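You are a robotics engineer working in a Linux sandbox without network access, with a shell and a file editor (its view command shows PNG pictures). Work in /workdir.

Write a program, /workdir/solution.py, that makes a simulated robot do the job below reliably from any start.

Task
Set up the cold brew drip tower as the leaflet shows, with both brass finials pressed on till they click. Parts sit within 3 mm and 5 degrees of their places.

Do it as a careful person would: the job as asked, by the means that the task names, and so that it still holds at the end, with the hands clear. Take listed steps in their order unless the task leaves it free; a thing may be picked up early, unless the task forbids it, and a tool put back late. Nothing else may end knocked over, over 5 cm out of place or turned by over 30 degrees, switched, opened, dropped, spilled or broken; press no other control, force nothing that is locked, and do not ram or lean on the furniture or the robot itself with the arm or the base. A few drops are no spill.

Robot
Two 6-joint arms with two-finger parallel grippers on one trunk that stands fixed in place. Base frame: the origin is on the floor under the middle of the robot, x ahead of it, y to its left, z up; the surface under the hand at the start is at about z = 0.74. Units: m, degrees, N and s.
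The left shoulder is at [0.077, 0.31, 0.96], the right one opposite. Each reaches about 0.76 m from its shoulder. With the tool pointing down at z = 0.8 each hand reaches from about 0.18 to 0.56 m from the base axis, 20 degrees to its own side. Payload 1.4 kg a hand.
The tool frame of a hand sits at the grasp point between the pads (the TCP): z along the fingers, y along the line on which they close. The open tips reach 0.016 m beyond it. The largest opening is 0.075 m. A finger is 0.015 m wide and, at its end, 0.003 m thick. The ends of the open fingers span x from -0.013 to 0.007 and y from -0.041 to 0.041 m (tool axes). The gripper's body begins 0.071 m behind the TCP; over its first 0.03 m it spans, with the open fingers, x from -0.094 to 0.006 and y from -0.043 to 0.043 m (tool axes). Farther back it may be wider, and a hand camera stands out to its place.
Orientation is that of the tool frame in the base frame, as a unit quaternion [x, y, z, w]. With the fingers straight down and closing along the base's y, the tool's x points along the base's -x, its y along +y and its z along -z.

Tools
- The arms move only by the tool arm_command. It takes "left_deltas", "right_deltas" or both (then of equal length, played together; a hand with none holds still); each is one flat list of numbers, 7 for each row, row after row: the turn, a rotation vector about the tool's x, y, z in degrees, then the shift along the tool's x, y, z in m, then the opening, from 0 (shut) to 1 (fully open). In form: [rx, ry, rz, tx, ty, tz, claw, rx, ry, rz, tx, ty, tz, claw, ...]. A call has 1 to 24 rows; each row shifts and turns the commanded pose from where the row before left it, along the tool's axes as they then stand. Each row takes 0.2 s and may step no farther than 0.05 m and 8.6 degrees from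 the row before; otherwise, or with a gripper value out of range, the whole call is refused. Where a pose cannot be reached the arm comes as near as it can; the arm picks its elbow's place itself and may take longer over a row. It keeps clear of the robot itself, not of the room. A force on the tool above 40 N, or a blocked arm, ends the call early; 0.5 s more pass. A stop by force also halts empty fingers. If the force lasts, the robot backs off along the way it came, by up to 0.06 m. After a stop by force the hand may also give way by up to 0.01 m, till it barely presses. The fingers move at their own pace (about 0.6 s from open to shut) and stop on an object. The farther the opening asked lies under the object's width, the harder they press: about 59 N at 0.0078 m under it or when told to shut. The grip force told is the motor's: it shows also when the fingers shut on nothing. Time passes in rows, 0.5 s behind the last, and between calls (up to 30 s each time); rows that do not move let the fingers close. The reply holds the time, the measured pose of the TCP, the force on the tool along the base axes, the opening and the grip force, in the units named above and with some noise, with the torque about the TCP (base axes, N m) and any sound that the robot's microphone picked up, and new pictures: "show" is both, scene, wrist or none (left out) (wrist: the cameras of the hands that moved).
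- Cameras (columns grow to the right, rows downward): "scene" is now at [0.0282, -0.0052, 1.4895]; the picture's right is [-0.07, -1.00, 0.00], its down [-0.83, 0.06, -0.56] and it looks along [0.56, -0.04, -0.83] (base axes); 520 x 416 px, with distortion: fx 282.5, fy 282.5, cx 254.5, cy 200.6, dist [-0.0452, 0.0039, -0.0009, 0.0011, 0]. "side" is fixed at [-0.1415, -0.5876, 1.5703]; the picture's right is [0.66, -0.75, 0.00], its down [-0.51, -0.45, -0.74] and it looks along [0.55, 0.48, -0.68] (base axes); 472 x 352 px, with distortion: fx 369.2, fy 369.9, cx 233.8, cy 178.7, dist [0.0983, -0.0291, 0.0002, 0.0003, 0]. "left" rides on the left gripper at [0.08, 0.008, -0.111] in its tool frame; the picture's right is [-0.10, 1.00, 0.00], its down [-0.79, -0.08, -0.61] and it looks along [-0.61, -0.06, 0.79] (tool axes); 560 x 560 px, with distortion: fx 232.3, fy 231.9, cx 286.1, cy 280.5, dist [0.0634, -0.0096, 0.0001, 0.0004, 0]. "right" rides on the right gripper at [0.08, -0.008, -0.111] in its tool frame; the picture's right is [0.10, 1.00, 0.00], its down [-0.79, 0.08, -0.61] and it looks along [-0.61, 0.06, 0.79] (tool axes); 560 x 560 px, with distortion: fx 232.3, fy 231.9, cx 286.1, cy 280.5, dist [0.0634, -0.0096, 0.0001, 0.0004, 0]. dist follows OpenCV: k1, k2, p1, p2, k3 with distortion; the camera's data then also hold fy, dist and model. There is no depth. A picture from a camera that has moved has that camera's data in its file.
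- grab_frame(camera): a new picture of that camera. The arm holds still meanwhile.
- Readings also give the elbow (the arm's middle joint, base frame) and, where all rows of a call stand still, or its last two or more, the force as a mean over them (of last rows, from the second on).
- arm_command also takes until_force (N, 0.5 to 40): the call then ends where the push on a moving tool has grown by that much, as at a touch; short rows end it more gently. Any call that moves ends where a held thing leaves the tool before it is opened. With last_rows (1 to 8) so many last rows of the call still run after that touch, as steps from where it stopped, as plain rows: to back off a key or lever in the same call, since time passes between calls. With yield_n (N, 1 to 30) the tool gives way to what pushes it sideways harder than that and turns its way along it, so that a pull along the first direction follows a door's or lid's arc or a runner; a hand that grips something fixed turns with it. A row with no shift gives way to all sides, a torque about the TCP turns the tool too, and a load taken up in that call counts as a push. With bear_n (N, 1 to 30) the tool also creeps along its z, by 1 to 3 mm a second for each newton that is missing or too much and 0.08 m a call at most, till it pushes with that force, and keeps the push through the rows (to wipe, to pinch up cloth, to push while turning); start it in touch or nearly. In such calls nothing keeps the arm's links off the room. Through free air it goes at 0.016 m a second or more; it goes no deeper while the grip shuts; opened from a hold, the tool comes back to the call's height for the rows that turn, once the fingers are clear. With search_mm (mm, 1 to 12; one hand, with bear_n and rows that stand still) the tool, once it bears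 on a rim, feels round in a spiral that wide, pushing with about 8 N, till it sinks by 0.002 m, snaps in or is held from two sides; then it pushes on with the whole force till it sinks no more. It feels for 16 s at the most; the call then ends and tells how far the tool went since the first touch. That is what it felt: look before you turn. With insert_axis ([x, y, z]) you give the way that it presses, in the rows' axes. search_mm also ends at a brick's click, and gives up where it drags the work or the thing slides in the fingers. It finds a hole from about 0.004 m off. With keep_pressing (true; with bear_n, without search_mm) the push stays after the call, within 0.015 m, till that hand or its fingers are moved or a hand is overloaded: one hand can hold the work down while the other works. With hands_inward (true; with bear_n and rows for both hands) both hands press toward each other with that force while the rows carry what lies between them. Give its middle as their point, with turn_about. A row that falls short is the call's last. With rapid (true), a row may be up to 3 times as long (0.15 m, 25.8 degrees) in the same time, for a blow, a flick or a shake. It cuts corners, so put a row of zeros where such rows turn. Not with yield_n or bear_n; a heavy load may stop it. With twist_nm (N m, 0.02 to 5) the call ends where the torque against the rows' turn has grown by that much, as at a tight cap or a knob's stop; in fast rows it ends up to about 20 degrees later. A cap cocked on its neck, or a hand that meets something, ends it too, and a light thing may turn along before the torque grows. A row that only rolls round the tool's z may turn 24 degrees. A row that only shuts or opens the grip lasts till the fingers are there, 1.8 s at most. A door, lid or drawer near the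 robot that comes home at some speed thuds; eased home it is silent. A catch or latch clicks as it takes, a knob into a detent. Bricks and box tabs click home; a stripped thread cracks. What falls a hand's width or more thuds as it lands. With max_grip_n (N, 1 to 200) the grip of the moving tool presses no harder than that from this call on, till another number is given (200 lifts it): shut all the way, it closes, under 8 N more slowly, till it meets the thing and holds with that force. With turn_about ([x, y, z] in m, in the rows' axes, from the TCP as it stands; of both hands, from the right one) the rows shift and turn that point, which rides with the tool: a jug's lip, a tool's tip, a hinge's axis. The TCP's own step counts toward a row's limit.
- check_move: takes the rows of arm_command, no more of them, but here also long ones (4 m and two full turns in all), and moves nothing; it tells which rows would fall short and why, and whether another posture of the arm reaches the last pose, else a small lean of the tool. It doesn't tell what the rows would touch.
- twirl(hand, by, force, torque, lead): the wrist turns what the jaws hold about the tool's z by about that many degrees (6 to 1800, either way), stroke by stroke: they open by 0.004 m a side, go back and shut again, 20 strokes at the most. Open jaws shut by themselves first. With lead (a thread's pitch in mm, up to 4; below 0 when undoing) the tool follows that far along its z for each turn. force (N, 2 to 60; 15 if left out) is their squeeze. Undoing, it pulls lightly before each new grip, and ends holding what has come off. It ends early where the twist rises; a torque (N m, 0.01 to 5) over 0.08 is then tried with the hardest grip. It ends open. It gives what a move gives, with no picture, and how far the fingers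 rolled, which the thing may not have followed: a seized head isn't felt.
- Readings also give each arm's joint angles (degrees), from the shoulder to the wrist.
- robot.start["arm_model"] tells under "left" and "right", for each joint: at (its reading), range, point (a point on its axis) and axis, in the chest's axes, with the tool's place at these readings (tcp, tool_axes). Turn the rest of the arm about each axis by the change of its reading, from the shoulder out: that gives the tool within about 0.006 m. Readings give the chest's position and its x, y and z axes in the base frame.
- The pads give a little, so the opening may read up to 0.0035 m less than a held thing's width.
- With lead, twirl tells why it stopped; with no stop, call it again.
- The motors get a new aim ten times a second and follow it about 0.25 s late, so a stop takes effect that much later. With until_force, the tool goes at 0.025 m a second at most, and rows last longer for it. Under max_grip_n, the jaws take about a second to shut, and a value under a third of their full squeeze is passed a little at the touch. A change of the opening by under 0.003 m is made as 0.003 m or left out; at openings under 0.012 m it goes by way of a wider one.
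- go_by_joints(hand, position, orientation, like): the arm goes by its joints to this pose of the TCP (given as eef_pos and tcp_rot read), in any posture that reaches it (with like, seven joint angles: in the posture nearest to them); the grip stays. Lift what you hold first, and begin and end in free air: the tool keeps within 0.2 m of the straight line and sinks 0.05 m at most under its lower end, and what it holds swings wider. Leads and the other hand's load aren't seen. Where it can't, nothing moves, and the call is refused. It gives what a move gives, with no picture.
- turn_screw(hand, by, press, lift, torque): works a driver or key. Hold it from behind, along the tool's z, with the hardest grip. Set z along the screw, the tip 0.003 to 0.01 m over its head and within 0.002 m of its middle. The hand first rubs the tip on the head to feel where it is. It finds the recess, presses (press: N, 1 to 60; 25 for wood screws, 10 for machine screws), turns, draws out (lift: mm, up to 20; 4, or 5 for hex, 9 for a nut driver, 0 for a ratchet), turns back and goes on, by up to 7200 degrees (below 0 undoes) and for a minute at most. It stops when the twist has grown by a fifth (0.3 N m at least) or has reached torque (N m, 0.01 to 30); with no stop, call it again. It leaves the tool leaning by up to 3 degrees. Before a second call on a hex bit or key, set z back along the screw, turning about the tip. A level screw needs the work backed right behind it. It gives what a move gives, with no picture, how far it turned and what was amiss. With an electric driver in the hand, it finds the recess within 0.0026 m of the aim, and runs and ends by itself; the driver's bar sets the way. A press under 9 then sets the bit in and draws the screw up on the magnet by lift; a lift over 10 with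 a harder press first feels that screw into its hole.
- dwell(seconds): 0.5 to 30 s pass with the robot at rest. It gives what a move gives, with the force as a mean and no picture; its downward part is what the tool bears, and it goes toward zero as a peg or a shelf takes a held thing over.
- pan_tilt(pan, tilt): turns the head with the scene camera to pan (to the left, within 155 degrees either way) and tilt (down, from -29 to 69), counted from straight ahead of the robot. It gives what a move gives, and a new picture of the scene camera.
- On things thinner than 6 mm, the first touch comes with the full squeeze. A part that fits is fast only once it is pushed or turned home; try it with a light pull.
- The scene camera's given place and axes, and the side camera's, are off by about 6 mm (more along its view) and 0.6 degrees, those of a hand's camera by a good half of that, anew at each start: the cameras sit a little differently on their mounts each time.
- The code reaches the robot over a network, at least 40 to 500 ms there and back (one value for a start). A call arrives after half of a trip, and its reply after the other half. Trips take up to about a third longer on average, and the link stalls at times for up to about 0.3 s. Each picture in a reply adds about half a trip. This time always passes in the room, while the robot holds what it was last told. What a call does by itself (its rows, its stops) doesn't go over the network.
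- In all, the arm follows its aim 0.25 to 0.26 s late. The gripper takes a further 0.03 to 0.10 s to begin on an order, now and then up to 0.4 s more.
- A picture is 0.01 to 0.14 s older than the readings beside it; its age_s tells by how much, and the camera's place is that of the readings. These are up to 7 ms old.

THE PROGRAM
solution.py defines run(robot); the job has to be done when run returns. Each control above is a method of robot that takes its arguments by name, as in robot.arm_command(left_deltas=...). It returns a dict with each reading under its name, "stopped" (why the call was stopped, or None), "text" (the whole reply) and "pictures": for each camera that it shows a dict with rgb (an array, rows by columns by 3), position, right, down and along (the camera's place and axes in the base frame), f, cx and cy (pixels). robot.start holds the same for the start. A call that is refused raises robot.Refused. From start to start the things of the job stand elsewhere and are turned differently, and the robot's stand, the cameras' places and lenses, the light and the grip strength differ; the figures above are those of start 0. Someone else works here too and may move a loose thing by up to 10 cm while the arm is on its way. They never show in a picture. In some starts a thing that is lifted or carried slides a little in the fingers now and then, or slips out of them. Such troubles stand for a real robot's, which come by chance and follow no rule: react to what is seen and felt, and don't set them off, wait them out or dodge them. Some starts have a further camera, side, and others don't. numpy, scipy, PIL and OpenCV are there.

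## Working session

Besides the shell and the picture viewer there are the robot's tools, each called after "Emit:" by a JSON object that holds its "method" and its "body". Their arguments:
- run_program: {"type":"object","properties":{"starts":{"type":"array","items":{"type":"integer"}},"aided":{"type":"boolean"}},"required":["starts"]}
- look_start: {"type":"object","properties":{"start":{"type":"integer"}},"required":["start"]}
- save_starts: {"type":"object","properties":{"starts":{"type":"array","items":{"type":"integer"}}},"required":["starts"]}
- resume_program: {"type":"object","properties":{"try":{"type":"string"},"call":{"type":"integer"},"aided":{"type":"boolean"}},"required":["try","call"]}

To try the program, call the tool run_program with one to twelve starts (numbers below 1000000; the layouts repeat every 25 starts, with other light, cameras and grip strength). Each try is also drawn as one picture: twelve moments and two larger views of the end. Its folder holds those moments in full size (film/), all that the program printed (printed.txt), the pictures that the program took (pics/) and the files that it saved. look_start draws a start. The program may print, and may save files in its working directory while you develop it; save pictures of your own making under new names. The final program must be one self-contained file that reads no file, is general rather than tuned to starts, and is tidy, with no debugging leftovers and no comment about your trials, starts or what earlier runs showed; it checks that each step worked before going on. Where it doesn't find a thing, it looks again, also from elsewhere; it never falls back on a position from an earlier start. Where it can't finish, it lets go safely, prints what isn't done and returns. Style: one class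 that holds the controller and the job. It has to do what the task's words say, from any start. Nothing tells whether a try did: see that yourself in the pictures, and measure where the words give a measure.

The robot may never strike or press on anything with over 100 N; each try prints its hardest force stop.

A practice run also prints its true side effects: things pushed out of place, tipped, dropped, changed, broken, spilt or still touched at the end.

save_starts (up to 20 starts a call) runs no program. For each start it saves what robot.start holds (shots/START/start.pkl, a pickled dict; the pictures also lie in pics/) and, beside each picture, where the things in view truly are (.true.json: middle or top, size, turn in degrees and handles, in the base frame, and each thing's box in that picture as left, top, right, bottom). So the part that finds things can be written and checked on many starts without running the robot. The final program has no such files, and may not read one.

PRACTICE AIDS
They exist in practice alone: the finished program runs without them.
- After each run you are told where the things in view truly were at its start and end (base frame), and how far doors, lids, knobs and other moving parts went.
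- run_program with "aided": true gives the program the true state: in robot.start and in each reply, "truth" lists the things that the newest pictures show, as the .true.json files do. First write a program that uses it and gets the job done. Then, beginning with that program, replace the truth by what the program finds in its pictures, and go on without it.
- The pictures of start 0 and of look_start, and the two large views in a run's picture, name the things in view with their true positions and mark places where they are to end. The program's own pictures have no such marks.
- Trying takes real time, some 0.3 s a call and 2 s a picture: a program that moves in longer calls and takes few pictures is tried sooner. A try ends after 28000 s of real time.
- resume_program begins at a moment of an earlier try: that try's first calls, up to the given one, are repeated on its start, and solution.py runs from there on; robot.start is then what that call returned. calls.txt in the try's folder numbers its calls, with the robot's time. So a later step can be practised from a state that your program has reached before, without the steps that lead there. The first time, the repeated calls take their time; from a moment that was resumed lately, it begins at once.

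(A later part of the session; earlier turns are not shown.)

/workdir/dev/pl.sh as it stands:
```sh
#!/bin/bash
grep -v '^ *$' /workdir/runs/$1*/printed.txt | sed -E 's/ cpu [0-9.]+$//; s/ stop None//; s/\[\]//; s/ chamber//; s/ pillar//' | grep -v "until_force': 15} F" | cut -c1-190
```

Emit:
{"method": "run_program", "body": {"starts": [30,31,32,34,35,36,37,39,43,44,66,49], "aided": true}}

```text
start 30: the program ran to its end; ended at 794 s after 426 calls; force stops 0; side effects: none; picture: runs/020_start30/film.png
truly, at the start (base frame, m): drip tower base middle [0.449, -0.017, 0.758], turned -91.0 degrees; long pillar middle [0.569, 0.332, 0.812], turned -89.0 degrees; long pillar middle [0.57, 0.272, 0.812], turned -89.0 degrees; holder plate middle [0.361, 0.237, 0.761], turned -89.0 degrees; short pillar middle [0.571, 0.212, 0.8], turned -89.0 degrees; short pillar middle [0.573, 0.152, 0.8], turned -89.0 degrees; holder plate middle [0.476, 0.239, 0.761], turned -89.0 degrees; small carafe middle [0.525, -0.335, 0.786], turned -90.0 degrees; grounds chamber middle [0.43, -0.21, 0.774], turned -90.0 degrees; stem filter middle [0.43, -0.295, 0.783], turned -90.0 degrees; water chamber middle [0.525, -0.215, 0.803], turned -90.0 degrees; chamber lid middle [0.43, -0.378, 0.76], turned -90.0 degrees; brass finial middle [0.355, -0.25, 0.758], turned -90.0 degrees; brass finial middle [0.355, -0.33, 0.758], turned -90.0 degrees; tower frame tray middle [0.456, 0.239, 0.748], turned -89.0 degrees; tower glass tray middle [0.45, -0.29, 0.762], turned -90.0 degrees
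truly, at the end (base frame, m): drip tower base middle [0.449, -0.017, 0.758], turned -91.0 degrees; long pillar middle [0.448, -0.092, 0.83], turned -137.0 degrees; long pillar middle [0.45, 0.058, 0.83], turned -115.0 degrees; holder plate middle [0.449, -0.017, 0.982], turned -90.0 degrees; short pillar middle [0.449, -0.092, 0.943], turned -121.0 degrees; short pillar middle [0.45, 0.058, 0.943], turned -99.0 degrees; holder plate middle [0.449, -0.017, 0.882], turned -91.0 degrees; small carafe middle [0.449, -0.017, 0.804], turned -51.0 degrees; grounds chamber middle [0.449, -0.016, 0.891], turned -62.0 degrees; stem filter middle [0.45, -0.015, 0.904], turned -51.0 degrees; water chamber middle [0.448, -0.018, 1.006], turned -62.0 degrees; chamber lid middle [0.447, -0.018, 1.072], turned -41.0 degrees; brass finial middle [0.45, 0.058, 1.002], turned -71.0 degrees; brass finial middle [0.449, -0.092, 1.002], turned -45.0 degrees; tower glass tray middle [0.45, -0.29, 0.762], turned -90.0 degrees; tower frame tray middle [0.456, 0.239, 0.748], turned -89.0 degrees

start 31: the program ran to its end; ended at 806 s after 452 calls; force stops 0; side effects: none; picture: runs/020_start31/film.png
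truly, at the start (base frame, m): drip tower base middle [0.501, 0.061, 0.758], turned -91.0 degrees; long pillar middle [0.612, 0.424, 0.812], turned -88.0 degrees; long pillar middle [0.614, 0.364, 0.812], turned -88.0 degrees; holder plate middle [0.405, 0.327, 0.761], turned -88.0 degrees; short pillar middle [0.616, 0.304, 0.8], turned -88.0 degrees; short pillar middle [0.618, 0.244, 0.8], turned -88.0 degrees; holder plate middle [0.52, 0.331, 0.761], turned -88.0 degrees; small carafe middle [0.572, -0.242, 0.786], turned -91.0 degrees; grounds chamber middle [0.479, -0.115, 0.774], turned -91.0 degrees; stem filter middle [0.477, -0.2, 0.783], turned -91.0 degrees; water chamber middle [0.574, -0.122, 0.803], turned -91.0 degrees; chamber lid middle [0.476, -0.283, 0.76], turned -91.0 degrees; brass finial middle [0.403, -0.154, 0.758], turned -91.0 degrees; brass finial middle [0.402, -0.234, 0.758], turned -91.0 degrees; tower frame tray middle [0.5, 0.33, 0.748], turned -88.0 degrees; tower glass tray middle [0.497, -0.195, 0.762], turned -91.0 degrees
truly, at the end (base frame, m): drip tower base middle [0.501, 0.061, 0.758], turned -91.0 degrees; long pillar middle [0.504, 0.136, 0.83], turned -119.0 degrees; long pillar middle [0.5, -0.014, 0.83], turned -121.0 degrees; holder plate middle [0.502, 0.061, 0.982], turned -91.0 degrees; short pillar middle [0.5, -0.014, 0.943], turned -118.0 degrees; short pillar middle [0.504, 0.136, 0.943], turned -103.0 degrees; holder plate middle [0.502, 0.061, 0.882], turned -91.0 degrees; small carafe middle [0.502, 0.062, 0.804], turned -62.0 degrees; grounds chamber middle [0.503, 0.062, 0.891], turned -73.0 degrees; stem filter middle [0.503, 0.063, 0.904], turned -67.0 degrees; water chamber middle [0.502,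 0.061, 1.006], turned -70.0 degrees; chamber lid middle [0.502, 0.062, 1.072], turned -53.0 degrees; brass finial middle [0.5, -0.014, 1.002], turned -82.0 degrees; brass finial middle [0.504, 0.136, 1.002], turned -56.0 degrees; tower frame tray middle [0.5, 0.33, 0.748], turned -88.0 degrees; tower glass tray middle [0.497, -0.195, 0.762], turned -91.0 degrees

start 32: the program ran to its end; ended at 520 s after 441 calls; force stops 0; side effects: none; picture: runs/020_start32/film.png
truly, at the start (base frame, m): drip tower base middle [0.496, -0.02, 0.758], turned -89.0 degrees; long pillar middle [0.607, 0.328, 0.812], turned -90.0 degrees; long pillar middle [0.608, 0.268, 0.812], turned -90.0 degrees; holder plate middle [0.398, 0.237, 0.761], turned -90.0 degrees; short pillar middle [0.608, 0.208, 0.8], turned -90.0 degrees; short pillar middle [0.609, 0.148, 0.8], turned -90.0 degrees; holder plate middle [0.513, 0.237, 0.761], turned -90.0 degrees; small carafe middle [0.582, -0.33, 0.786], turned -86.0 degrees; grounds chamber middle [0.479, -0.211, 0.774], turned -86.0 degrees; stem filter middle [0.484, -0.296, 0.783], turned -86.0 degrees; water chamber middle [0.574, -0.21, 0.803], turned -86.0 degrees; chamber lid middle [0.49, -0.379, 0.76], turned -86.0 degrees; brass finial middle [0.407, -0.256, 0.758], turned -86.0 degrees; brass finial middle [0.412, -0.336, 0.758], turned -86.0 degrees; tower glass tray middle [0.504, -0.29, 0.762], turned -86.0 degrees; tower frame tray middle [0.493, 0.237, 0.748], turned -90.0 degrees
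truly, at the end (base frame, m): drip tower base middle [0.495, -0.02, 0.758], turned -89.0 degrees; long pillar middle [0.576, 0.33, 0.812], turned -96.0 degrees; long pillar middle [0.583, 0.27, 0.812], turned -85.0 degrees; holder plate middle [0.377, 0.22, 0.761], turned -85.0 degrees; short pillar middle [0.589, 0.211, 0.8], turned -84.0 degrees; short pillar middle [0.595, 0.151, 0.8], turned -84.0 degrees; holder plate middle [0.492, 0.231, 0.761], turned -85.0 degrees; small carafe middle [0.496, -0.019, 0.804], turned -50.0 degrees; grounds chamber middle [0.479, -0.211, 0.774], turned -86.0 degrees; stem filter middle [0.484, -0.296, 0.783], turned -86.0 degrees; water chamber middle [0.574, -0.21, 0.803], turned -86.0 degrees; chamber lid middle [0.49, -0.379, 0.76], turned -86.0 degrees; brass finial middle [0.407, -0.256, 0.758], turned -86.0 degrees; brass finial middle [0.412, -0.336, 0.758], turned -86.0 degrees; tower frame tray middle [0.471, 0.229, 0.748], turned -84.0 degrees; tower glass tray middle [0.504, -0.29, 0.762], turned -86.0 degrees

start 34: the program ran to its end; ended at 741 s after 464 calls; force stops 0; side effects: none; picture: runs/020_start34/film.png
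truly, at the start (base frame, m): drip tower base middle [0.424, -0.125, 0.758], turned -91.0 degrees; long pillar middle [0.573, 0.216, 0.812], turned -96.0 degrees; long pillar middle [0.567, 0.156, 0.812], turned -96.0 degrees; holder plate middle [0.355, 0.148, 0.761], turned -96.0 degrees; short pillar middle [0.561, 0.097, 0.8], turned -96.0 degrees; short pillar middle [0.555, 0.037, 0.8], turned -96.0 degrees; holder plate middle [0.469, 0.136, 0.761], turned -96.0 degrees; small carafe middle [0.543, -0.426, 0.786], turned -88.0 degrees; grounds chamber middle [0.444, -0.304, 0.774], turned -88.0 degrees; stem filter middle [0.447, -0.389, 0.783], turned -88.0 degrees; water chamber middle [0.539, -0.306, 0.803], turned -88.0 degrees; chamber lid middle [0.45, -0.472, 0.76], turned -88.0 degrees; brass finial middle [0.37, -0.346, 0.758], turned -88.0 degrees; brass finial middle [0.373, -0.426, 0.758], turned -88.0 degrees; tower glass tray middle [0.467, -0.383, 0.762], turned -88.0 degrees; tower frame tray middle [0.45, 0.138, 0.748], turned -96.0 degrees
truly, at the end (base frame, m): drip tower base middle [0.424, -0.125, 0.758], turned -91.0 degrees; long pillar middle [0.424, -0.2, 0.83], turned -129.0 degrees; long pillar middle [0.425, -0.05, 0.83], turned -125.0 degrees; holder plate middle [0.425, -0.125, 0.982], turned -91.0 degrees; short pillar middle [0.424, -0.2, 0.943], turned -129.0 degrees; short pillar middle [0.425, -0.051, 0.943], turned -107.0 degrees; holder plate middle [0.424, -0.125, 0.882], turned -91.0 degrees; small carafe middle [0.424, -0.125, 0.804], turned -46.0 degrees; grounds chamber middle [0.425, -0.124, 0.891], turned -65.0 degrees; stem filter middle [0.425, -0.124, 0.904], turned -43.0 degrees; water chamber middle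 [0.424, -0.124, 1.006], turned -62.0 degrees; chamber lid middle [0.423, -0.124, 1.072], turned -36.0 degrees; brass finial middle [0.425, -0.051, 1.002], turned -40.0 degrees; brass finial middle [0.424, -0.2, 1.002], turned -50.0 degrees; tower glass tray middle [0.466, -0.383, 0.762], turned -88.0 degrees; tower frame tray middle [0.45, 0.138, 0.748], turned -96.0 degrees

start 35: the program ran to its end; ended at 659 s after 451 calls; force stops 0; side effects: none; picture: runs/020_start35/film.png
truly, at the start (base frame, m): drip tower base middle [0.443, -0.031, 0.758], turned -87.0 degrees; long pillar middle [0.558, 0.328, 0.812], turned -86.0 degrees; long pillar middle [0.562, 0.268, 0.812], turned -86.0 degrees; holder plate middle [0.355, 0.224, 0.761], turned -86.0 degrees; short pillar middle [0.566, 0.208, 0.8], turned -86.0 degrees; short pillar middle [0.57, 0.148, 0.8], turned -86.0 degrees; holder plate middle [0.469, 0.232, 0.761], turned -86.0 degrees; small carafe middle [0.515, -0.339, 0.786], turned -91.0 degrees; grounds chamber middle [0.423, -0.212, 0.774], turned -91.0 degrees; stem filter middle [0.421, -0.296, 0.783], turned -91.0 degrees; water chamber middle [0.518, -0.219, 0.803], turned -91.0 degrees; chamber lid middle [0.419, -0.379, 0.76], turned -91.0 degrees; brass finial middle [0.347, -0.25, 0.758], turned -91.0 degrees; brass finial middle [0.345, -0.33, 0.758], turned -91.0 degrees; tower glass tray middle [0.441, -0.292, 0.762], turned -91.0 degrees; tower frame tray middle [0.449, 0.23, 0.748], turned -86.0 degrees
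truly, at the end (base frame, m): drip tower base middle [0.443, -0.031, 0.758], turned -87.0 degrees; long pillar middle [0.447, -0.106, 0.83], turned -136.0 degrees; long pillar middle [0.44, 0.044, 0.83], turned -108.0 degrees; holder plate middle [0.443, -0.031, 0.982], turned -87.0 degrees; short pillar middle [0.447, -0.106, 0.943], turned -124.0 degrees; short pillar middle [0.439, 0.044, 0.943], turned -110.0 degrees; holder plate middle [0.443, -0.031, 0.882], turned -88.0 degrees; small carafe middle [0.444, -0.03, 0.804], turned -53.0 degrees; grounds chamber middle [0.443, -0.03, 0.891], turned -77.0 degrees; stem filter middle [0.444, -0.03, 0.904], turned -64.0 degrees; water chamber middle [0.442, -0.032, 1.006], turned -69.0 degrees; chamber lid middle [0.442, -0.031, 1.072], turned -46.0 degrees; brass finial middle [0.439, 0.044, 1.002], turned -57.0 degrees; brass finial middle [0.447, -0.106, 1.002], turned -36.0 degrees; tower glass tray middle [0.44, -0.292, 0.762], turned -91.0 degrees; tower frame tray middle [0.449, 0.23, 0.748], turned -86.0 degrees

start 36: the program ran to its end; ended at 659 s after 426 calls; force stops 0; side effects: none; picture: runs/020_start36/film.png
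truly, at the start (base frame, m): drip tower base middle [0.427, -0.078, 0.758], turned -88.0 degrees; long pillar middle [0.52, 0.28, 0.812], turned -89.0 degrees; long pillar middle [0.521, 0.22, 0.812], turned -89.0 degrees; holder plate middle [0.311, 0.186, 0.761], turned -89.0 degrees; short pillar middle [0.522, 0.16, 0.8], turned -89.0 degrees; short pillar middle [0.523, 0.1, 0.8], turned -89.0 degrees; holder plate middle [0.426, 0.188, 0.761], turned -89.0 degrees; small carafe middle [0.481, -0.392, 0.786], turned -92.0 degrees; grounds chamber middle [0.391, -0.263, 0.774], turned -92.0 degrees; stem filter middle [0.387, -0.348, 0.783], turned -92.0 degrees; water chamber middle [0.485, -0.272, 0.803], turned -92.0 degrees; chamber lid middle [0.384, -0.431, 0.76], turned -92.0 degrees; brass finial middle [0.314, -0.3, 0.758], turned -92.0 degrees; brass finial middle [0.311, -0.38, 0.758], turned -92.0 degrees; tower glass tray middle [0.407, -0.344, 0.762], turned -92.0 degrees; tower frame tray middle [0.406, 0.188, 0.748], turned -89.0 degrees
truly, at the end (base frame, m): drip tower base middle [0.427, -0.078, 0.758], turned -88.0 degrees; long pillar middle [0.43, -0.153, 0.83], turned -133.0 degrees; long pillar middle [0.425, -0.003, 0.83], turned -116.0 degrees; holder plate middle [0.427, -0.077, 0.982], turned -88.0 degrees; short pillar middle [0.43, -0.152, 0.943], turned -125.0 degrees; short pillar middle [0.425, -0.003, 0.943], turned -104.0 degrees; holder plate middle [0.427, -0.077, 0.882], turned -88.0 degrees; small carafe middle [0.428, -0.077, 0.804], turned -45.0 degrees; grounds chamber middle [0.428, -0.077, 0.891], turned -64.0 degrees; stem filter middle [0.428, -0.077, 0.904], turned -48.0 degrees; water chamber middle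 [0.427, -0.076, 1.006], turned -65.0 degrees; chamber lid middle [0.427, -0.077, 1.072], turned -40.0 degrees; brass finial middle [0.43, -0.152, 1.002], turned -105.0 degrees; brass finial middle [0.425, -0.003, 1.002], turned -4.0 degrees; tower glass tray middle [0.407, -0.344, 0.762], turned -92.0 degrees; tower frame tray middle [0.406, 0.188, 0.748], turned -89.0 degrees

start 37: the program ran to its end; ended at 660 s after 460 calls; force stops 0; side effects: none; picture: runs/020_start37/film.png
truly, at the start (base frame, m): drip tower base middle [0.487, -0.025, 0.758], turned -91.0 degrees; long pillar middle [0.615, 0.32, 0.812], turned -90.0 degrees; long pillar middle [0.615, 0.26, 0.812], turned -90.0 degrees; holder plate middle [0.405, 0.23, 0.761], turned -90.0 degrees; short pillar middle [0.615, 0.2, 0.8], turned -90.0 degrees; short pillar middle [0.615, 0.14, 0.8], turned -90.0 degrees; holder plate middle [0.52, 0.23, 0.761], turned -90.0 degrees; small carafe middle [0.593, -0.343, 0.786], turned -94.0 degrees; grounds chamber middle [0.507, -0.212, 0.774], turned -94.0 degrees; stem filter middle [0.501, -0.297, 0.783], turned -94.0 degrees; water chamber middle [0.601, -0.223, 0.803], turned -94.0 degrees; chamber lid middle [0.495, -0.379, 0.76], turned -94.0 degrees; brass finial middle [0.429, -0.247, 0.758], turned -94.0 degrees; brass finial middle [0.424, -0.326, 0.758], turned -94.0 degrees; tower glass tray middle [0.521, -0.293, 0.762], turned -94.0 degrees; tower frame tray middle [0.5, 0.23, 0.748], turned -90.0 degrees
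truly, at the end (base frame, m): drip tower base middle [0.487, -0.025, 0.758], turned -91.0 degrees; long pillar middle [0.489, 0.05, 0.83], turned -122.0 degrees; long pillar middle [0.486, -0.1, 0.83], turned -131.0 degrees; holder plate middle [0.487, -0.025, 0.982], turned -91.0 degrees; short pillar middle [0.486, -0.1, 0.943], turned -120.0 degrees; short pillar middle [0.49, 0.05, 0.943], turned -102.0 degrees; holder plate middle [0.488, -0.025, 0.882], turned -91.0 degrees; small carafe middle [0.488, -0.024, 0.804], turned -60.0 degrees; grounds chamber middle [0.488, -0.025, 0.891], turned -80.0 degrees; stem filter middle [0.487, -0.025, 0.904], turned -71.0 degrees; water chamber middle [0.488, -0.024, 1.006], turned -70.0 degrees; chamber lid middle [0.487, -0.025, 1.072], turned -56.0 degrees; brass finial middle [0.49, 0.05, 1.002], turned -63.0 degrees; brass finial middle [0.486, -0.1, 1.002], turned -66.0 degrees; tower glass tray middle [0.521, -0.293, 0.762], turned -94.0 degrees; tower frame tray middle [0.5, 0.23, 0.748], turned -90.0 degrees

start 39: the program ran to its end; ended at 749 s after 459 calls; force stops 0; side effects: none; picture: runs/020_start39/film.png
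truly, at the start (base frame, m): drip tower base middle [0.5, -0.03, 0.758], turned -90.0 degrees; long pillar middle [0.613, 0.317, 0.812], turned -94.0 degrees; long pillar middle [0.609, 0.257, 0.812], turned -94.0 degrees; holder plate middle [0.397, 0.242, 0.761], turned -94.0 degrees; short pillar middle [0.604, 0.197, 0.8], turned -94.0 degrees; short pillar middle [0.6, 0.137, 0.8], turned -94.0 degrees; holder plate middle [0.512, 0.234, 0.761], turned -94.0 degrees; small carafe middle [0.576, -0.334, 0.786], turned -94.0 degrees; grounds chamber middle [0.49, -0.203, 0.774], turned -94.0 degrees; stem filter middle [0.484, -0.287, 0.783], turned -94.0 degrees; water chamber middle [0.584, -0.214, 0.803], turned -94.0 degrees; chamber lid middle [0.478, -0.37, 0.76], turned -94.0 degrees; brass finial middle [0.412, -0.237, 0.758], turned -94.0 degrees; brass finial middle [0.407, -0.317, 0.758], turned -94.0 degrees; tower frame tray middle [0.492, 0.235, 0.748], turned -94.0 degrees; tower glass tray middle [0.504, -0.284, 0.762], turned -94.0 degrees
truly, at the end (base frame, m): drip tower base middle [0.5, -0.03, 0.758], turned -90.0 degrees; long pillar middle [0.5, 0.045, 0.83], turned -126.0 degrees; long pillar middle [0.5, -0.105, 0.83], turned -135.0 degrees; holder plate middle [0.501, -0.03, 0.982], turned -90.0 degrees; short pillar middle [0.5, -0.105, 0.943], turned -124.0 degrees; short pillar middle [0.5, 0.045, 0.943], turned -105.0 degrees; holder plate middle [0.5, -0.03, 0.882], turned -90.0 degrees; small carafe middle [0.5, -0.029, 0.804], turned -65.0 degrees; grounds chamber middle [0.501, -0.029, 0.891], turned -79.0 degrees; stem filter middle [0.5, -0.029, 0.904], turned -62.0 degrees; water chamber middle [0.502, -0.03, 1.006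], turned -74.0 degrees; chamber lid middle [0.502, -0.03, 1.072], turned -52.0 degrees; brass finial middle [0.5, -0.105, 1.002], turned -85.0 degrees; brass finial middle [0.5, 0.045, 1.002], turned -55.0 degrees; tower frame tray middle [0.492, 0.235, 0.748], turned -94.0 degrees; tower glass tray middle [0.503, -0.284, 0.762], turned -94.0 degrees

start 43: the program ran to its end; ended at 786 s after 439 calls; force stops 0; side effects: none; picture: runs/020_start43/film.png
truly, at the start (base frame, m): drip tower base middle [0.467, -0.131, 0.758], turned -95.0 degrees; long pillar middle [0.56, 0.223, 0.812], turned -89.0 degrees; long pillar middle [0.561, 0.163, 0.812], turned -89.0 degrees; holder plate middle [0.351, 0.131, 0.761], turned -89.0 degrees; short pillar middle [0.561, 0.103, 0.8], turned -89.0 degrees; short pillar middle [0.562, 0.043, 0.8], turned -89.0 degrees; holder plate middle [0.466, 0.132, 0.761], turned -89.0 degrees; small carafe middle [0.522, -0.434, 0.786], turned -87.0 degrees; grounds chamber middle [0.42, -0.315, 0.774], turned -87.0 degrees; stem filter middle [0.425, -0.4, 0.783], turned -87.0 degrees; water chamber middle [0.515, -0.315, 0.803], turned -87.0 degrees; chamber lid middle [0.43, -0.483, 0.76], turned -87.0 degrees; brass finial middle [0.348, -0.359, 0.758], turned -87.0 degrees; brass finial middle [0.352, -0.439, 0.758], turned -87.0 degrees; tower frame tray middle [0.446, 0.132, 0.748], turned -89.0 degrees; tower glass tray middle [0.445, -0.394, 0.762], turned -87.0 degrees
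truly, at the end (base frame, m): drip tower base middle [0.467, -0.131, 0.758], turned -95.0 degrees; long pillar middle [0.46, -0.206, 0.83], turned -133.0 degrees; long pillar middle [0.474, -0.057, 0.83], turned -116.0 degrees; holder plate middle [0.467, -0.131, 0.982], turned -95.0 degrees; short pillar middle [0.46, -0.206, 0.943], turned -122.0 degrees; short pillar middle [0.474, -0.056, 0.943], turned -102.0 degrees; holder plate middle [0.466, -0.131, 0.882], turned -95.0 degrees; small carafe middle [0.467, -0.131, 0.804], turned -48.0 degrees; grounds chamber middle [0.467, -0.131, 0.891], turned -54.0 degrees; stem filter middle [0.466, -0.132, 0.904], turned -55.0 degrees; water chamber middle [0.468, -0.13, 1.006], turned -56.0 degrees; chamber lid middle [0.467, -0.13, 1.072], turned -36.0 degrees; brass finial middle [0.46, -0.206, 1.002], turned -50.0 degrees; brass finial middle [0.474, -0.056, 1.002], turned -19.0 degrees; tower glass tray middle [0.445, -0.393, 0.762], turned -87.0 degrees; tower frame tray middle [0.446, 0.132, 0.748], turned -89.0 degrees

start 44: the program ran to its end; ended at 648 s after 452 calls; force stops 0; side effects: none; picture: runs/020_start44/film.png
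truly, at the start (base frame, m): drip tower base middle [0.485, -0.025, 0.758], turned -96.0 degrees; long pillar middle [0.615, 0.32, 0.812], turned -90.0 degrees; long pillar middle [0.615, 0.26, 0.812], turned -90.0 degrees; holder plate middle [0.405, 0.23, 0.761], turned -90.0 degrees; short pillar middle [0.615, 0.2, 0.8], turned -90.0 degrees; short pillar middle [0.615, 0.14, 0.8], turned -90.0 degrees; holder plate middle [0.52, 0.23, 0.761], turned -90.0 degrees; small carafe middle [0.578, -0.326, 0.786], turned -88.0 degrees; grounds chamber middle [0.478, -0.205, 0.774], turned -88.0 degrees; stem filter middle [0.481, -0.29, 0.783], turned -88.0 degrees; water chamber middle [0.573, -0.207, 0.803], turned -88.0 degrees; chamber lid middle [0.484, -0.373, 0.76], turned -88.0 degrees; brass finial middle [0.404, -0.249, 0.758], turned -88.0 degrees; brass finial middle [0.408, -0.328, 0.758], turned -88.0 degrees; tower glass tray middle [0.501, -0.285, 0.762], turned -88.0 degrees; tower frame tray middle [0.5, 0.23, 0.748], turned -90.0 degrees
truly, at the end (base frame, m): drip tower base middle [0.485, -0.025, 0.758], turned -96.0 degrees; long pillar middle [0.478, -0.1, 0.83], turned -131.0 degrees; long pillar middle [0.493, 0.05, 0.83], turned -124.0 degrees; holder plate middle [0.486, -0.025, 0.982], turned -96.0 degrees; short pillar middle [0.478, -0.1, 0.943], turned -132.0 degrees; short pillar middle [0.493, 0.05, 0.943], turned -112.0 degrees; holder plate middle [0.485, -0.025, 0.882], turned -96.0 degrees; small carafe middle [0.485, -0.025, 0.804], turned -46.0 degrees; grounds chamber middle [0.485, -0.026, 0.891], turned -70.0 degrees; stem filter middle [0.486, -0.026, 0.904], turned -56.0 degrees; water chamber middle [0.486, -0.025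, 1.006], turned -59.0 degrees; chamber lid middle [0.486, -0.025, 1.072], turned -43.0 degrees; brass finial middle [0.478, -0.1, 1.002], turned -73.0 degrees; brass finial middle [0.493, 0.05, 1.002], turned -47.0 degrees; tower glass tray middle [0.5, -0.284, 0.762], turned -88.0 degrees; tower frame tray middle [0.5, 0.23, 0.748], turned -90.0 degrees

start 66: the program ran to its end; ended at 673 s after 442 calls; force stops 0; side effects: none; picture: runs/020_start66/film.png
truly, at the start (base frame, m): drip tower base middle [0.408, -0.123, 0.758], turned -87.0 degrees; long pillar middle [0.513, 0.223, 0.812], turned -89.0 degrees; long pillar middle [0.513, 0.163, 0.812], turned -89.0 degrees; holder plate middle [0.304, 0.131, 0.761], turned -89.0 degrees; short pillar middle [0.514, 0.103, 0.8], turned -89.0 degrees; short pillar middle [0.515, 0.043, 0.8], turned -89.0 degrees; holder plate middle [0.419, 0.132, 0.761], turned -89.0 degrees; small carafe middle [0.478, -0.426, 0.786], turned -87.0 degrees; grounds chamber middle [0.376, -0.306, 0.774], turned -87.0 degrees; stem filter middle [0.381, -0.391, 0.783], turned -87.0 degrees; water chamber middle [0.471, -0.306, 0.803], turned -87.0 degrees; chamber lid middle [0.386, -0.474, 0.76], turned -87.0 degrees; brass finial middle [0.304, -0.351, 0.758], turned -87.0 degrees; brass finial middle [0.308, -0.431, 0.758], turned -87.0 degrees; tower glass tray middle [0.401, -0.385, 0.762], turned -87.0 degrees; tower frame tray middle [0.399, 0.132, 0.748], turned -89.0 degrees
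truly, at the end (base frame, m): drip tower base middle [0.408, -0.123, 0.758], turned -87.0 degrees; long pillar middle [0.412, -0.198, 0.83], turned -129.0 degrees; long pillar middle [0.404, -0.047, 0.83], turned -120.0 degrees; holder plate middle [0.409, -0.122, 0.982], turned -87.0 degrees; short pillar middle [0.412, -0.197, 0.943], turned -121.0 degrees; short pillar middle [0.404, -0.047, 0.943], turned -103.0 degrees; holder plate middle [0.408, -0.122, 0.882], turned -87.0 degrees; small carafe middle [0.409, -0.122, 0.804], turned -51.0 degrees; grounds chamber middle [0.408, -0.122, 0.891], turned -52.0 degrees; stem filter middle [0.408, -0.122, 0.904], turned -43.0 degrees; water chamber middle [0.409, -0.121, 1.006], turned -49.0 degrees; chamber lid middle [0.408, -0.121, 1.072], turned -30.0 degrees; brass finial middle [0.412, -0.197, 1.002], turned -27.0 degrees; brass finial middle [0.404, -0.047, 1.002], turned -7.0 degrees; tower glass tray middle [0.401, -0.385, 0.762], turned -86.0 degrees; tower frame tray middle [0.398, 0.132, 0.748], turned -89.0 degrees

start 49: the program ran to its end; ended at 868 s after 630 calls; force stops 0; side effects: none; picture: runs/020_start49/film.png
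truly, at the start (base frame, m): drip tower base middle [0.455, -0.119, 0.758], turned -91.0 degrees; long pillar middle [0.565, 0.22, 0.812], turned -90.0 degrees; long pillar middle [0.565, 0.16, 0.812], turned -90.0 degrees; holder plate middle [0.355, 0.13, 0.761], turned -90.0 degrees; short pillar middle [0.565, 0.1, 0.8], turned -90.0 degrees; short pillar middle [0.565, 0.04, 0.8], turned -90.0 degrees; holder plate middle [0.47, 0.13, 0.761], turned -90.0 degrees; small carafe middle [0.536, -0.437, 0.786], turned -94.0 degrees; grounds chamber middle [0.45, -0.305, 0.774], turned -94.0 degrees; stem filter middle [0.444, -0.39, 0.783], turned -94.0 degrees; water chamber middle [0.545, -0.317, 0.803], turned -94.0 degrees; chamber lid middle [0.438, -0.472, 0.76], turned -94.0 degrees; brass finial middle [0.373, -0.339, 0.758], turned -94.0 degrees; brass finial middle [0.367, -0.419, 0.758], turned -94.0 degrees; tower glass tray middle [0.464, -0.386, 0.762], turned -94.0 degrees; tower frame tray middle [0.45, 0.13, 0.748], turned -90.0 degrees
truly, at the end (base frame, m): drip tower base middle [0.455, -0.119, 0.758], turned -91.0 degrees; long pillar middle [0.453, -0.194, 0.83], turned -127.0 degrees; long pillar middle [0.456, -0.044, 0.83], turned -115.0 degrees; holder plate middle [0.343, 0.132, 0.761], turned -88.0 degrees; short pillar middle [0.551, 0.11, 0.8], turned -75.0 degrees; short pillar middle [0.555, 0.05, 0.8], turned -88.0 degrees; holder plate middle [0.455, -0.12, 0.882], turned -91.0 degrees; small carafe middle [0.455, -0.119, 0.804], turned -47.0 degrees; grounds chamber middle [0.456, -0.119, 0.891], turned -63.0 degrees; stem filter middle [0.455, -0.119, 0.904], turned -50.0 degrees; water chamber middle [0.545, -0.317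, 0.803], turned -94.0 degrees; chamber lid middle [0.438, -0.472, 0.76], turned -94.0 degrees; brass finial middle [0.373, -0.339, 0.758], turned -94.0 degrees; brass finial middle [0.367, -0.419, 0.758], turned -94.0 degrees; tower glass tray middle [0.464, -0.386, 0.762], turned -94.0 degrees; tower frame tray middle [0.436, 0.136, 0.748], turned -88.0 degrees
```

```bash
cd /workdir; python3 dev/sumry.py 020 | cut -c1-220
```

```text
020_start30  caR40:8 loL45:14 loL50:10 plL28:12 grR40:12 fiR40:18 shL45:11 shL45:9 plL28:11 fiR40:13 fiR40:13 waR50:11 liR40:10 snaps 2
020_start31  caR40:11 loL45:11 loL50:12 plL30:11 grR40:15 fiR45:3 fiR55:18 shL45:11 shL45:9 plL28:15 fiL45:13 fiR45:13 waR55:11 liR55:9 snaps 2
     #174 Trouble: the filter is not where it should be
        search 95 candidates worth 0.81 mean 0.90 cpu 3 549 -209 744
      FOUND #182 filter 8 at 549 -210 783 tilt 0 top toward -146 worth 0.81 seated False | true ([0.55, -0.21, 0.783], 0, -91.0) rel 1 -1 0
020_start32  caR40:9 loL45:188 snaps 0
     #105 Trouble: the long pillar does not go down onto its place
     #180 Trouble: the long pillar does not go down onto its place
      REST #184 616 335 744 tilt 0 cost 0
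     #244 Trouble: the long pillar does not go down onto its place
      REST #247 616 335 744 tilt 0 cost 0
     #305 Trouble: the long pillar does not go down onto its place
      REST #308 615 336 744 tilt 0 cost 0
     #366 Trouble: the long pillar does not go down onto its place
      REST #369 613 336 744 tilt 0 cost 0
     #435 Trouble: the long pillar does not go down onto its place
      Not done: long pillar, long pillar, plate, grounds chamber, filter, short pillar, short pillar, plate, finial, finial, water chamber, lid
020_start34  caR40:10 loL45:15 loL50:11 plL28:13 grR40:14 fiR40:18 shL50:12 shL45:9 plL38:14 fiR45:6 fiR30:14 fiR45:11 waR50:11 liR40:11 snaps 2
     #325 Trouble: the right arm was stopped: stopped in row 6 (right hand): the held thing left the tool; the commanded pose is now the measured one
        search 32 candidates worth 0.66 mean 0.86 cpu 1 378 -419 744
      FOUND #332 finial 12 at 378 -419 758 tilt 0 top toward 12 worth 0.66 seated False | true ([0.371, -0.425, 0.758], 0, -90.0) rel 2 0 -0
      #26 carafe 6 slid [ 0.5  0.8 13.8] [ 0.1  4.7 -0.3]
      #53 long pillar 0 slid [ 2.6  0.4 -4.9] [ 0.2 -3.5 -0.2]
020_start35  caR40:9 loL45:13 loL50:10 plL28:11 grR40:13 fiR40:19 shL45:12 shL45:11 plL30:12 fiR40:4 fiR45:14 fiR40:12 waR50:12 liR40:10 snaps 2
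     #308 Trouble: the finial is not where it should be
        search 45 candidates worth 0.54 mean 0.75 cpu 1 418 -278 744
      FOUND #317 finial 11 at 417 -278 758 tilt 0 top toward 168 worth 0.54 seated False | true ([0.413, -0.285, 0.758], 0, -91.0) rel -4 0 -0
      #29 carafe 6 slid [ 0.6 -0.3  0.1] [ 0.1  2.3 -0.1]
      #406 water chamber 9 slid [4.2 0.1 7.3] [ 0.1 -0.6 -0.1]
020_start36  caR40:9 loL45:10 loL50:10 plL28:14 grR40:15 fiR40:18 shL45:10 shL45:10 plR15:11 fiR35:13 fiR25:11 waR50:12 liR40:9 snaps 2
020_start37  caR40:12 loL45:11 loL50:11 plL28:13 grR40:12 fiR40:20 shL45:12 shL45:13 plL32:13 fiR45:16 fiR45:16 waR50:10 liR45:9 snaps 2
020_start39  caR40:12 loL45:10 loL50:11 plL28:14 grR45:11 fiR40:5 fiR55:19 shL50:13 shL45:11 plL38:11 fiR45:15 fiR45:14 waR50:10 liR50:9 snaps 2
     #174 Trouble: the filter is not where it should be
        search 43 candidates worth 0.77 mean 0.85 cpu 2 544 -290 745
      FOUND #182 filter 8 at 544 -290 783 tilt 0 top toward 98 worth 0.77 seated False | true ([0.541, -0.298, 0.783], 0, -94.0) rel 0 0 0
020_start43  caR40:9 loL45:14 loL50:11 plL32:12 grR40:12 fiR40:18 shL55:11 shL45:11 plR25:15 fiR45:11 fiR40:13 waR50:12 liR40:9 snaps 2
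      #151 grounds chamber 7 slid [3.2 0.  1.9] [-0.1  2.3  0.1]
      #257 short pillar 3 slid [3.8 0.1 2.7] [ 0.  -0.3  0. ]
      #258 short pillar 3 slid [14.2  0.  15.9] [-0.  -0.2  0. ]
      #404 water chamber 9 slid [-1.3  0.5 -0.4] [-0.3 -2.6  0.4]
020_start44  caR40:10 loL45:11 loL50:10 plL28:13 grR40:4 grR55:15 fiR40:19 shL45:11 shL45:10 plL32:11 fiR45:13 fiR45:13 waR50:10 liR45:11 snaps 2
     #137 Trouble: the grounds chamber is not where it should be
        search 238 candidates worth 0.68 mean 0.72 cpu 8 445 -203 745
      FOUND #145 grounds chamber 7 at 445 -201 774 tilt 0 top toward 67 worth 0.68 seated False | true ([0.447, -0.2, 0.774], 0, -88.0) rel 2 -1 0
020_start49  caR40:9 loL45:12 loL50:11 plL35:11 grR40:12 fiR40:6 fiR25:20 shL55:185 snaps 0
     #174 Trouble: the right arm was stopped: stopped in row 6 (right hand): the held thing left the tool; the commanded pose is now the measured one
        search 56 candidates worth 0.79 mean 0.87 cpu 2 446 -389 744
      FOUND #181 filter 8 at 446 -389 783 tilt 0 top toward 175 worth 0.79 seated False | true ([0.442, -0.39, 0.783], 0, -94.0) rel -1 -1 0
     #302 Trouble: the short pillar does not go down onto its place
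     #369 Trouble: the short pillar does not go down onto its place
      REST #373 571 99 744 tilt 0 cost 0
     #434 Trouble: the short pillar does not go down onto its place
      REST #437 572 101 744 tilt 0 cost 0
     #498 Trouble: the short pillar does not go down onto its place
      REST #501 570 102 744 tilt 0 cost 0
     #560 Trouble: the short pillar does not go down onto its place
      REST #563 569 103 744 tilt 0 cost 0
     #624 Trouble: the short pillar does not go down onto its place
      Not done: short pillar, short pillar, plate, finial, finial, water chamber, lid
020_start66  caR40:10 loL45:13 loL50:11 plL25:13 grR40:12 fiR40:18 shL50:14 shL45:10 plR12:12 fiR40:14 fiR35:11 waR50:11 liR40:11 snaps 2
```

```bash
cd /workdir; dev/pl.sh 020_start32 | sed -n 12,70p | cut -c1-170
```

```text
 #29 look r scene 0.86 dhand -0.1 -0.7 0.4 carafe 6 m 0.71/156 slid 0.0 -0.0 -0.0 -0.0 0.0 0.0 at -0.3 -0.2 25.8 tilt 0.3 0.2 | true mid 0 1 foot 25 tilt 1
 #31 look r scene 0.84 dhand -0.2 0.3 -0.3 carafe 6 m 0.70/156 slid 0.1 0.2 0.0 -0.1 0.4 0.1 at -0.6 0.8 22.5 tilt 0.3 -0.2 | true mid 0 1 foot 22 tilt 0
  #32 t60.1 right {'max_grip_n': 6} F [-2.4, -1.4, 0.7] open 45.2 grip 10.0 
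  #33 t61.8 right {} F [-0.5, -0.8, 0.3] open 49.1 grip 0.0 
  #34 t63.0 right {} F [-0.6, 0.3, -0.4] open 72.2 grip 0.1 
 #36 look r scene 0.83 dhand 0.4 0.0 -0.3 carafe 6 m 0.80/163 at -0.6 -0.2 22.2 tilt 0.2 0.2 | true mid 0 1 foot 22 tilt 0
REVIEW #36 lost 
PLAN #38 t69.0 long 0 left pitch 45 at 0 0 85 az 3->-39 to seat cost 0.7
 #40 look l scene 0.91 dhand 5.5 2.8 1.7 long 0 m 0.88/178
 #42 look l scene 0.91 dhand -0.2 0.0 -0.1 long 0 m 0.91/172
 #44 look l scene 0.92 dhand -0.0 0.1 -0.1 long 0 m 0.92/200
  #46 t84.1 left {'max_grip_n': 200} F [-0.6, 0.5, 1.5] open 22.5 grip 59.8 
 #48 look l scene 0.93 dhand 0.0 -0.4 -0.8 long 0 m 0.70/131 slid -0.1 0.1 0.2 -0.5 -0.6 0.5
 #51 look l scene 0.85 dhand -0.9 1.7 -1.6 long 0 m 0.71/131 slid 0.1 0.0 0.1 0.1 -0.1 -0.1 at -0.3 -71.9 54.0 tilt 0.3 -0.4 | true mid -0 -72 foot 41 tilt 1
 #53 look l scene 0.83 dhand -0.3 0.1 0.1 long 0 m 0.70/132 slid 0.7 0.0 0.4 0.0 -0.6 -0.0 at -0.3 -75.0 41.2 tilt -0.3 0.4 | true mid -0 -74 foot 29 tilt 1
 #55 look l scene 0.82 dhand 0.4 -0.2 -0.1 long 0 m 0.68/132 slid -0.2 0.0 -0.1 0.0 0.9 -0.0 at -0.3 -74.9 33.9 tilt 0.2 -0.2 | true mid -0 -75 foot 22 tilt 0
 #57 look l scene 0.83 dhand -0.2 -0.5 1.4 long 0 m 0.67/134 slid 0.4 -0.0 0.2 0.0 1.1 -0.0 at 0.3 -75.3 33.7 tilt 0.6 -0.5 | true mid 1 -76 foot 22 tilt 1
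 #59 look l scene 0.82 dhand -0.2 0.7 -2.3 long 0 m 0.66/135 slid 0.3 -0.0 0.1 0.0 -0.2 -0.0 at 0.2 -75.3 35.4 tilt 0.4 -0.3 | true mid 1 -75 foot 24 tilt 1
 #61 look l scene 0.83 dhand 0.4 -0.0 1.0 long 0 m 0.67/135 slid -0.3 -0.0 -0.2 -0.1 0.4 0.1 at -1.1 -74.8 44.6 tilt 0.5 -0.1 | true mid -1 -75 foot 33 tilt 1
 #63 look l scene 0.83 dhand -0.2 0.1 0.1 long 0 m 0.67/134 slid -0.0 -0.0 -0.0 -0.0 0.0 0.0 at -0.3 -74.9 40.9 tilt 0.2 -0.1 | true mid -0 -75 foot 29 tilt 0
 #65 look l scene 0.81 dhand 0.0 -0.4 -0.2 long 0 m 0.65/136 slid -0.0 0.1 -0.0 0.1 0.1 -0.1 at -0.0 -75.5 33.5 tilt 0.2 -0.0 | true mid -0 -75 foot 22 tilt 0
 #67 look l scene 0.82 dhand 0.6 -0.2 1.0 long 0 m 0.67/136 slid -0.2 0.0 -0.1 -0.0 1.1 0.0 at 0.1 -75.5 33.6 tilt 0.8 -0.5 | true mid 1 -75 foot 22 tilt 1
 #69 look l scene 0.81 dhand -0.2 0.0 -1.8 long 0 m 0.67/138 slid 0.4 0.0 0.2 0.0 -0.5 -0.0 at 0.3 -75.5 34.6 tilt 0.2 0.0 | true mid -0 -75 foot 24 tilt 0
 #71 look l scene 0.84 dhand -0.4 0.3 1.3 long 0 m 0.68/136 slid 0.6 0.0 0.3 0.0 -0.7 -0.0 at -0.5 -74.9 44.2 tilt -0.6 0.2 | true mid -1 -74 foot 33 tilt 0
 #73 look l scene 0.81 dhand 0.3 -0.8 -0.4 long 0 m 0.67/139 slid -0.6 -0.0 -0.3 -0.0 0.6 0.0 at 0.2 -75.5 33.1 tilt -0.3 0.0 | true mid -0 -75 foot 22 tilt 0
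 #75 look l scene 0.81 dhand -0.2 -0.1 0.8 long 0 m 0.68/136 slid 0.2 0.0 0.1 0.0 0.1 -0.0 at 0.8 -76.2 32.7 tilt -0.4 0.2 | true mid -0 -75 foot 22 tilt 0
 #77 look l scene 0.82 dhand -0.8 0.3 -1.4 long 0 m 0.68/137 slid -0.0 0.0 -0.0 0.0 -0.1 -0.0 at 0.2 -75.5 36.2 tilt -0.4 0.1 | true mid -0 -75 foot 25 tilt 0
 #79 look l scene 0.84 dhand 0.8 0.7 0.5 long 0 m 0.68/137 slid 0.5 -0.0 0.2 -0.0 -0.5 0.0 at -0.0 -75.0 43.9 tilt -0.1 0.3 | true mid -0 -74 foot 33 tilt 1
 #81 look l scene 0.81 dhand 0.4 -0.5 0.1 long 0 m 0.67/137 slid -0.5 0.0 -0.3 -0.0 0.5 0.0 at 0.6 -75.7 32.8 tilt 0.3 0.1 | true mid -0 -75 foot 22 tilt 1
 #83 look l scene 0.82 dhand 0.1 0.1 1.2 long 0 m 0.67/136 slid -0.1 -0.1 -0.0 -0.1 0.4 0.1 at 0.8 -76.0 33.0 tilt 0.3 0.0 | true mid 1 -75 foot 22 tilt 1
 #85 look l scene 0.82 dhand -1.0 0.1 -1.9 long 0 m 0.67/136 slid -0.0 0.0 -0.0 0.0 -0.1 -0.0 at 0.2 -75.3 35.3 tilt 0.3 -0.1 | true mid 1 -75 foot 24 tilt 1
 #87 look l scene 0.83 dhand 0.4 0.3 0.9 long 0 m 0.69/138 slid -0.3 -0.1 -0.2 -0.1 0.2 0.1 at -0.8 -73.8 44.8 tilt -0.0 -0.2 | true mid -1 -74 foot 33 tilt 0
 #89 look l scene 0.83 dhand 0.1 0.1 0.1 long 0 m 0.67/138 slid 0.8 0.0 0.4 0.1 -0.9 -0.1 at 0.5 -75.7 39.9 tilt -0.6 0.5 | true mid -0 -75 foot 29 tilt 0
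 #91 look l scene 0.83 dhand 0.0 0.3 -0.0 long 0 m 0.67/138 slid -0.3 0.0 -0.2 -0.0 0.3 0.0 at 0.2 -75.4 40.7 tilt 0.0 0.3 | true mid -0 -75 foot 29 tilt 0
 #93 look l scene 0.81 dhand 0.7 -0.7 0.1 long 0 m 0.66/138 slid -0.6 0.0 -0.3 -0.0 0.6 0.0 at -0.1 -75.2 33.5 tilt 0.5 -0.5 | true mid -0 -75 foot 22 tilt 1
 #95 look l scene 0.80 dhand -0.5 -0.1 0.5 long 0 m 0.66/136 slid 0.6 -0.0 0.3 -0.0 -0.2 0.0 at 1.0 -76.2 32.7 tilt -0.2 0.1 | true mid -0 -75 foot 22 tilt 0
 #97 look l scene 0.82 dhand -1.0 -0.1 -1.6 long 0 m 0.68/138 slid 0.0 0.0 0.0 0.0 -0.2 -0.0 at 0.4 -75.6 36.4 tilt -0.3 0.0 | true mid -0 -75 foot 25 tilt 1
 #99 look l scene 0.83 dhand 0.7 0.6 1.0 long 0 m 0.66/136 slid 0.6 0.0 0.3 0.1 -0.8 -0.1 at 0.1 -75.2 43.7 tilt -0.6 0.8 | true mid -1 -74 foot 33 tilt 0
 #101 look l scene 0.81 dhand 0.7 -0.2 -0.1 long 0 m 0.66/138 slid -1.1 -0.0 -0.5 -0.1 1.2 0.1 at 0.1 -75.3 33.3 tilt 0.7 -0.3 | true mid -0 -75 foot 22 tilt 1
 #103 look l scene 0.81 dhand -0.4 -0.3 0.7 long 0 m 0.68/137 slid 0.2 -0.1 0.1 -0.0 -0.1 0.0 at 0.7 -75.9 32.9 tilt -0.1 0.2 | true mid -0 -75 foot 22 tilt 0
 #105 look l scene 0.83 dhand -0.7 -0.0 -0.8 long 0 m 0.69/137 slid -0.2 0.0 -0.1 0.0 -0.1 -0.0 at -0.0 -75.1 37.4 tilt 0.1 -0.2 | true mid -0 -75 foot 26 tilt 0
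Trouble: the long does not go down onto its place
REVIEW #106 lost 
 #112 look l scene 0.84 dhand -0.2 0.5 -0.2 long 0 m 0.67/141 slid 1.6 0.1 0.9 0.1 -0.2 -0.1 at 0.1 -70.5 50.5 tilt 0.3 0.1 | true mid -0 -70 foot 40 tilt 2
 #114 look l scene 0.83 dhand 0.2 -0.1 0.2 long 0 m 0.66/142 slid -0.2 0.0 -0.1 -0.0 0.2 0.0 at 2.2 -75.7 43.2 tilt -0.1 0.0 | true mid 2 -75 foot 33 tilt 2
 #116 look l scene 0.83 dhand -0.0 -0.1 0.1 long 0 m 0.65/141 slid 0.1 -0.0 0.0 -0.0 -0.1 0.0 at 1.7 -76.9 41.4 tilt -0.5 0.3 | true mid 1 -76 foot 31 tilt 2
 #118 look l scene 0.83 dhand 0.2 0.1 -0.1 long 0 m 0.65/140 slid -0.1 -0.0 -0.1 -0.0 0.2 0.0 at 1.5 -76.7 41.8 tilt 0.0 0.2 | true mid 1 -76 foot 32 tilt 2
 #120 look l scene 0.83 dhand 0.2 0.2 -0.0 long 0 m 0.65/140 slid 0.5 0.1 0.2 0.1 -0.6 -0.1 at 1.8 -77.2 41.3 tilt -0.7 0.8 | true mid 1 -76 foot 32 tilt 1
 #122 look l scene 0.81 dhand 0.5 -0.3 0.0 long 0 m 0.67/139 slid -1.3 -0.1 -0.6 -0.1 1.5 0.1 at 1.0 -76.1 34.0 tilt 0.5 -0.3 | true mid 1 -76 foot 23 tilt 1
 #124 look l scene 0.81 dhand 0.2 -0.2 0.5 long 0 m 0.68/139 slid 0.2 0.0 0.1 0.0 -0.2 -0.0 at 1.1 -76.3 32.4 tilt 0.1 -0.0 | true mid 1 -76 foot 22 tilt 1
 #126 look l scene 0.81 dhand -0.0 0.2 0.4 long 0 m 0.66/142 slid 0.8 -0.0 0.4 0.1 -0.9 -0.1 at 2.3 -77.5 31.5 tilt -1.0 0.9 | true mid 1 -76 foot 22 tilt 1
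 #128 look l scene 0.82 dhand -1.1 -0.6 -1.6 long 0 m 0.67/139 slid -0.8 -0.0 -0.4 -0.0 0.4 0.0 at 0.9 -76.0 36.3 tilt -0.3 -0.1 | true mid -0 -75 foot 26 tilt 1
 #130 look l scene 0.84 dhand 0.8 0.7 1.5 long 0 m 0.66/139 slid 0.3 0.0 0.2 0.1 -0.9 -0.1 at -0.9 -73.7 46.3 tilt -0.2 0.3 | true mid -1 -73 foot 36 tilt 1
 #132 look l scene 0.83 dhand 0.2 0.0 -0.4 long 0 m 0.68/137 slid -0.5 0.0 -0.3 -0.0 0.6 0.0 at 0.6 -75.8 40.5 tilt 0.1 0.1 | true mid 1 -75 foot 29 tilt 1
 #134 look l scene 0.84 dhand 0.0 0.1 -0.0 long 0 m 0.68/138 slid 0.0 -0.0 0.0 0.0 -0.4 -0.0 at 0.6 -75.7 40.3 tilt -0.1 0.3 | true mid -0 -75 foot 29 tilt 1
 #136 look l scene 0.84 dhand -0.2 -0.2 0.1 long 0 m 0.68/136 slid 0.1 0.0 0.0 0.0 -0.4 -0.0 at 0.6 -75.9 41.3 tilt -0.7 0.3 | true mid -0 -75 foot 31 tilt 0
 #138 look l scene 0.80 dhand -0.1 -0.6 0.3 long 0 m 0.67/136 slid -1.1 0.0 -0.6 -0.1 1.2 0.1 at -0.4 -74.9 33.8 tilt 0.5 -0.8 | true mid -0 -75 foot 22 tilt 1
 #140 look l scene 0.82 dhand -0.5 -1.0 0.4 long 0 m 0.66/138 slid 0.6 -0.1 0.3 0.0 -0.7 -0.0 at 0.5 -75.8 32.9 tilt -0.2 -0.2 | true mid -0 -75 foot 22 tilt 1
 #142 look l scene 0.81 dhand 0.2 0.4 -2.1 long 0 m 0.66/137 slid 0.2 0.0 0.1 0.0 -0.4 -0.0 at 0.5 -75.7 34.4 tilt -0.5 0.1 | true mid -1 -75 foot 24 tilt 0
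```

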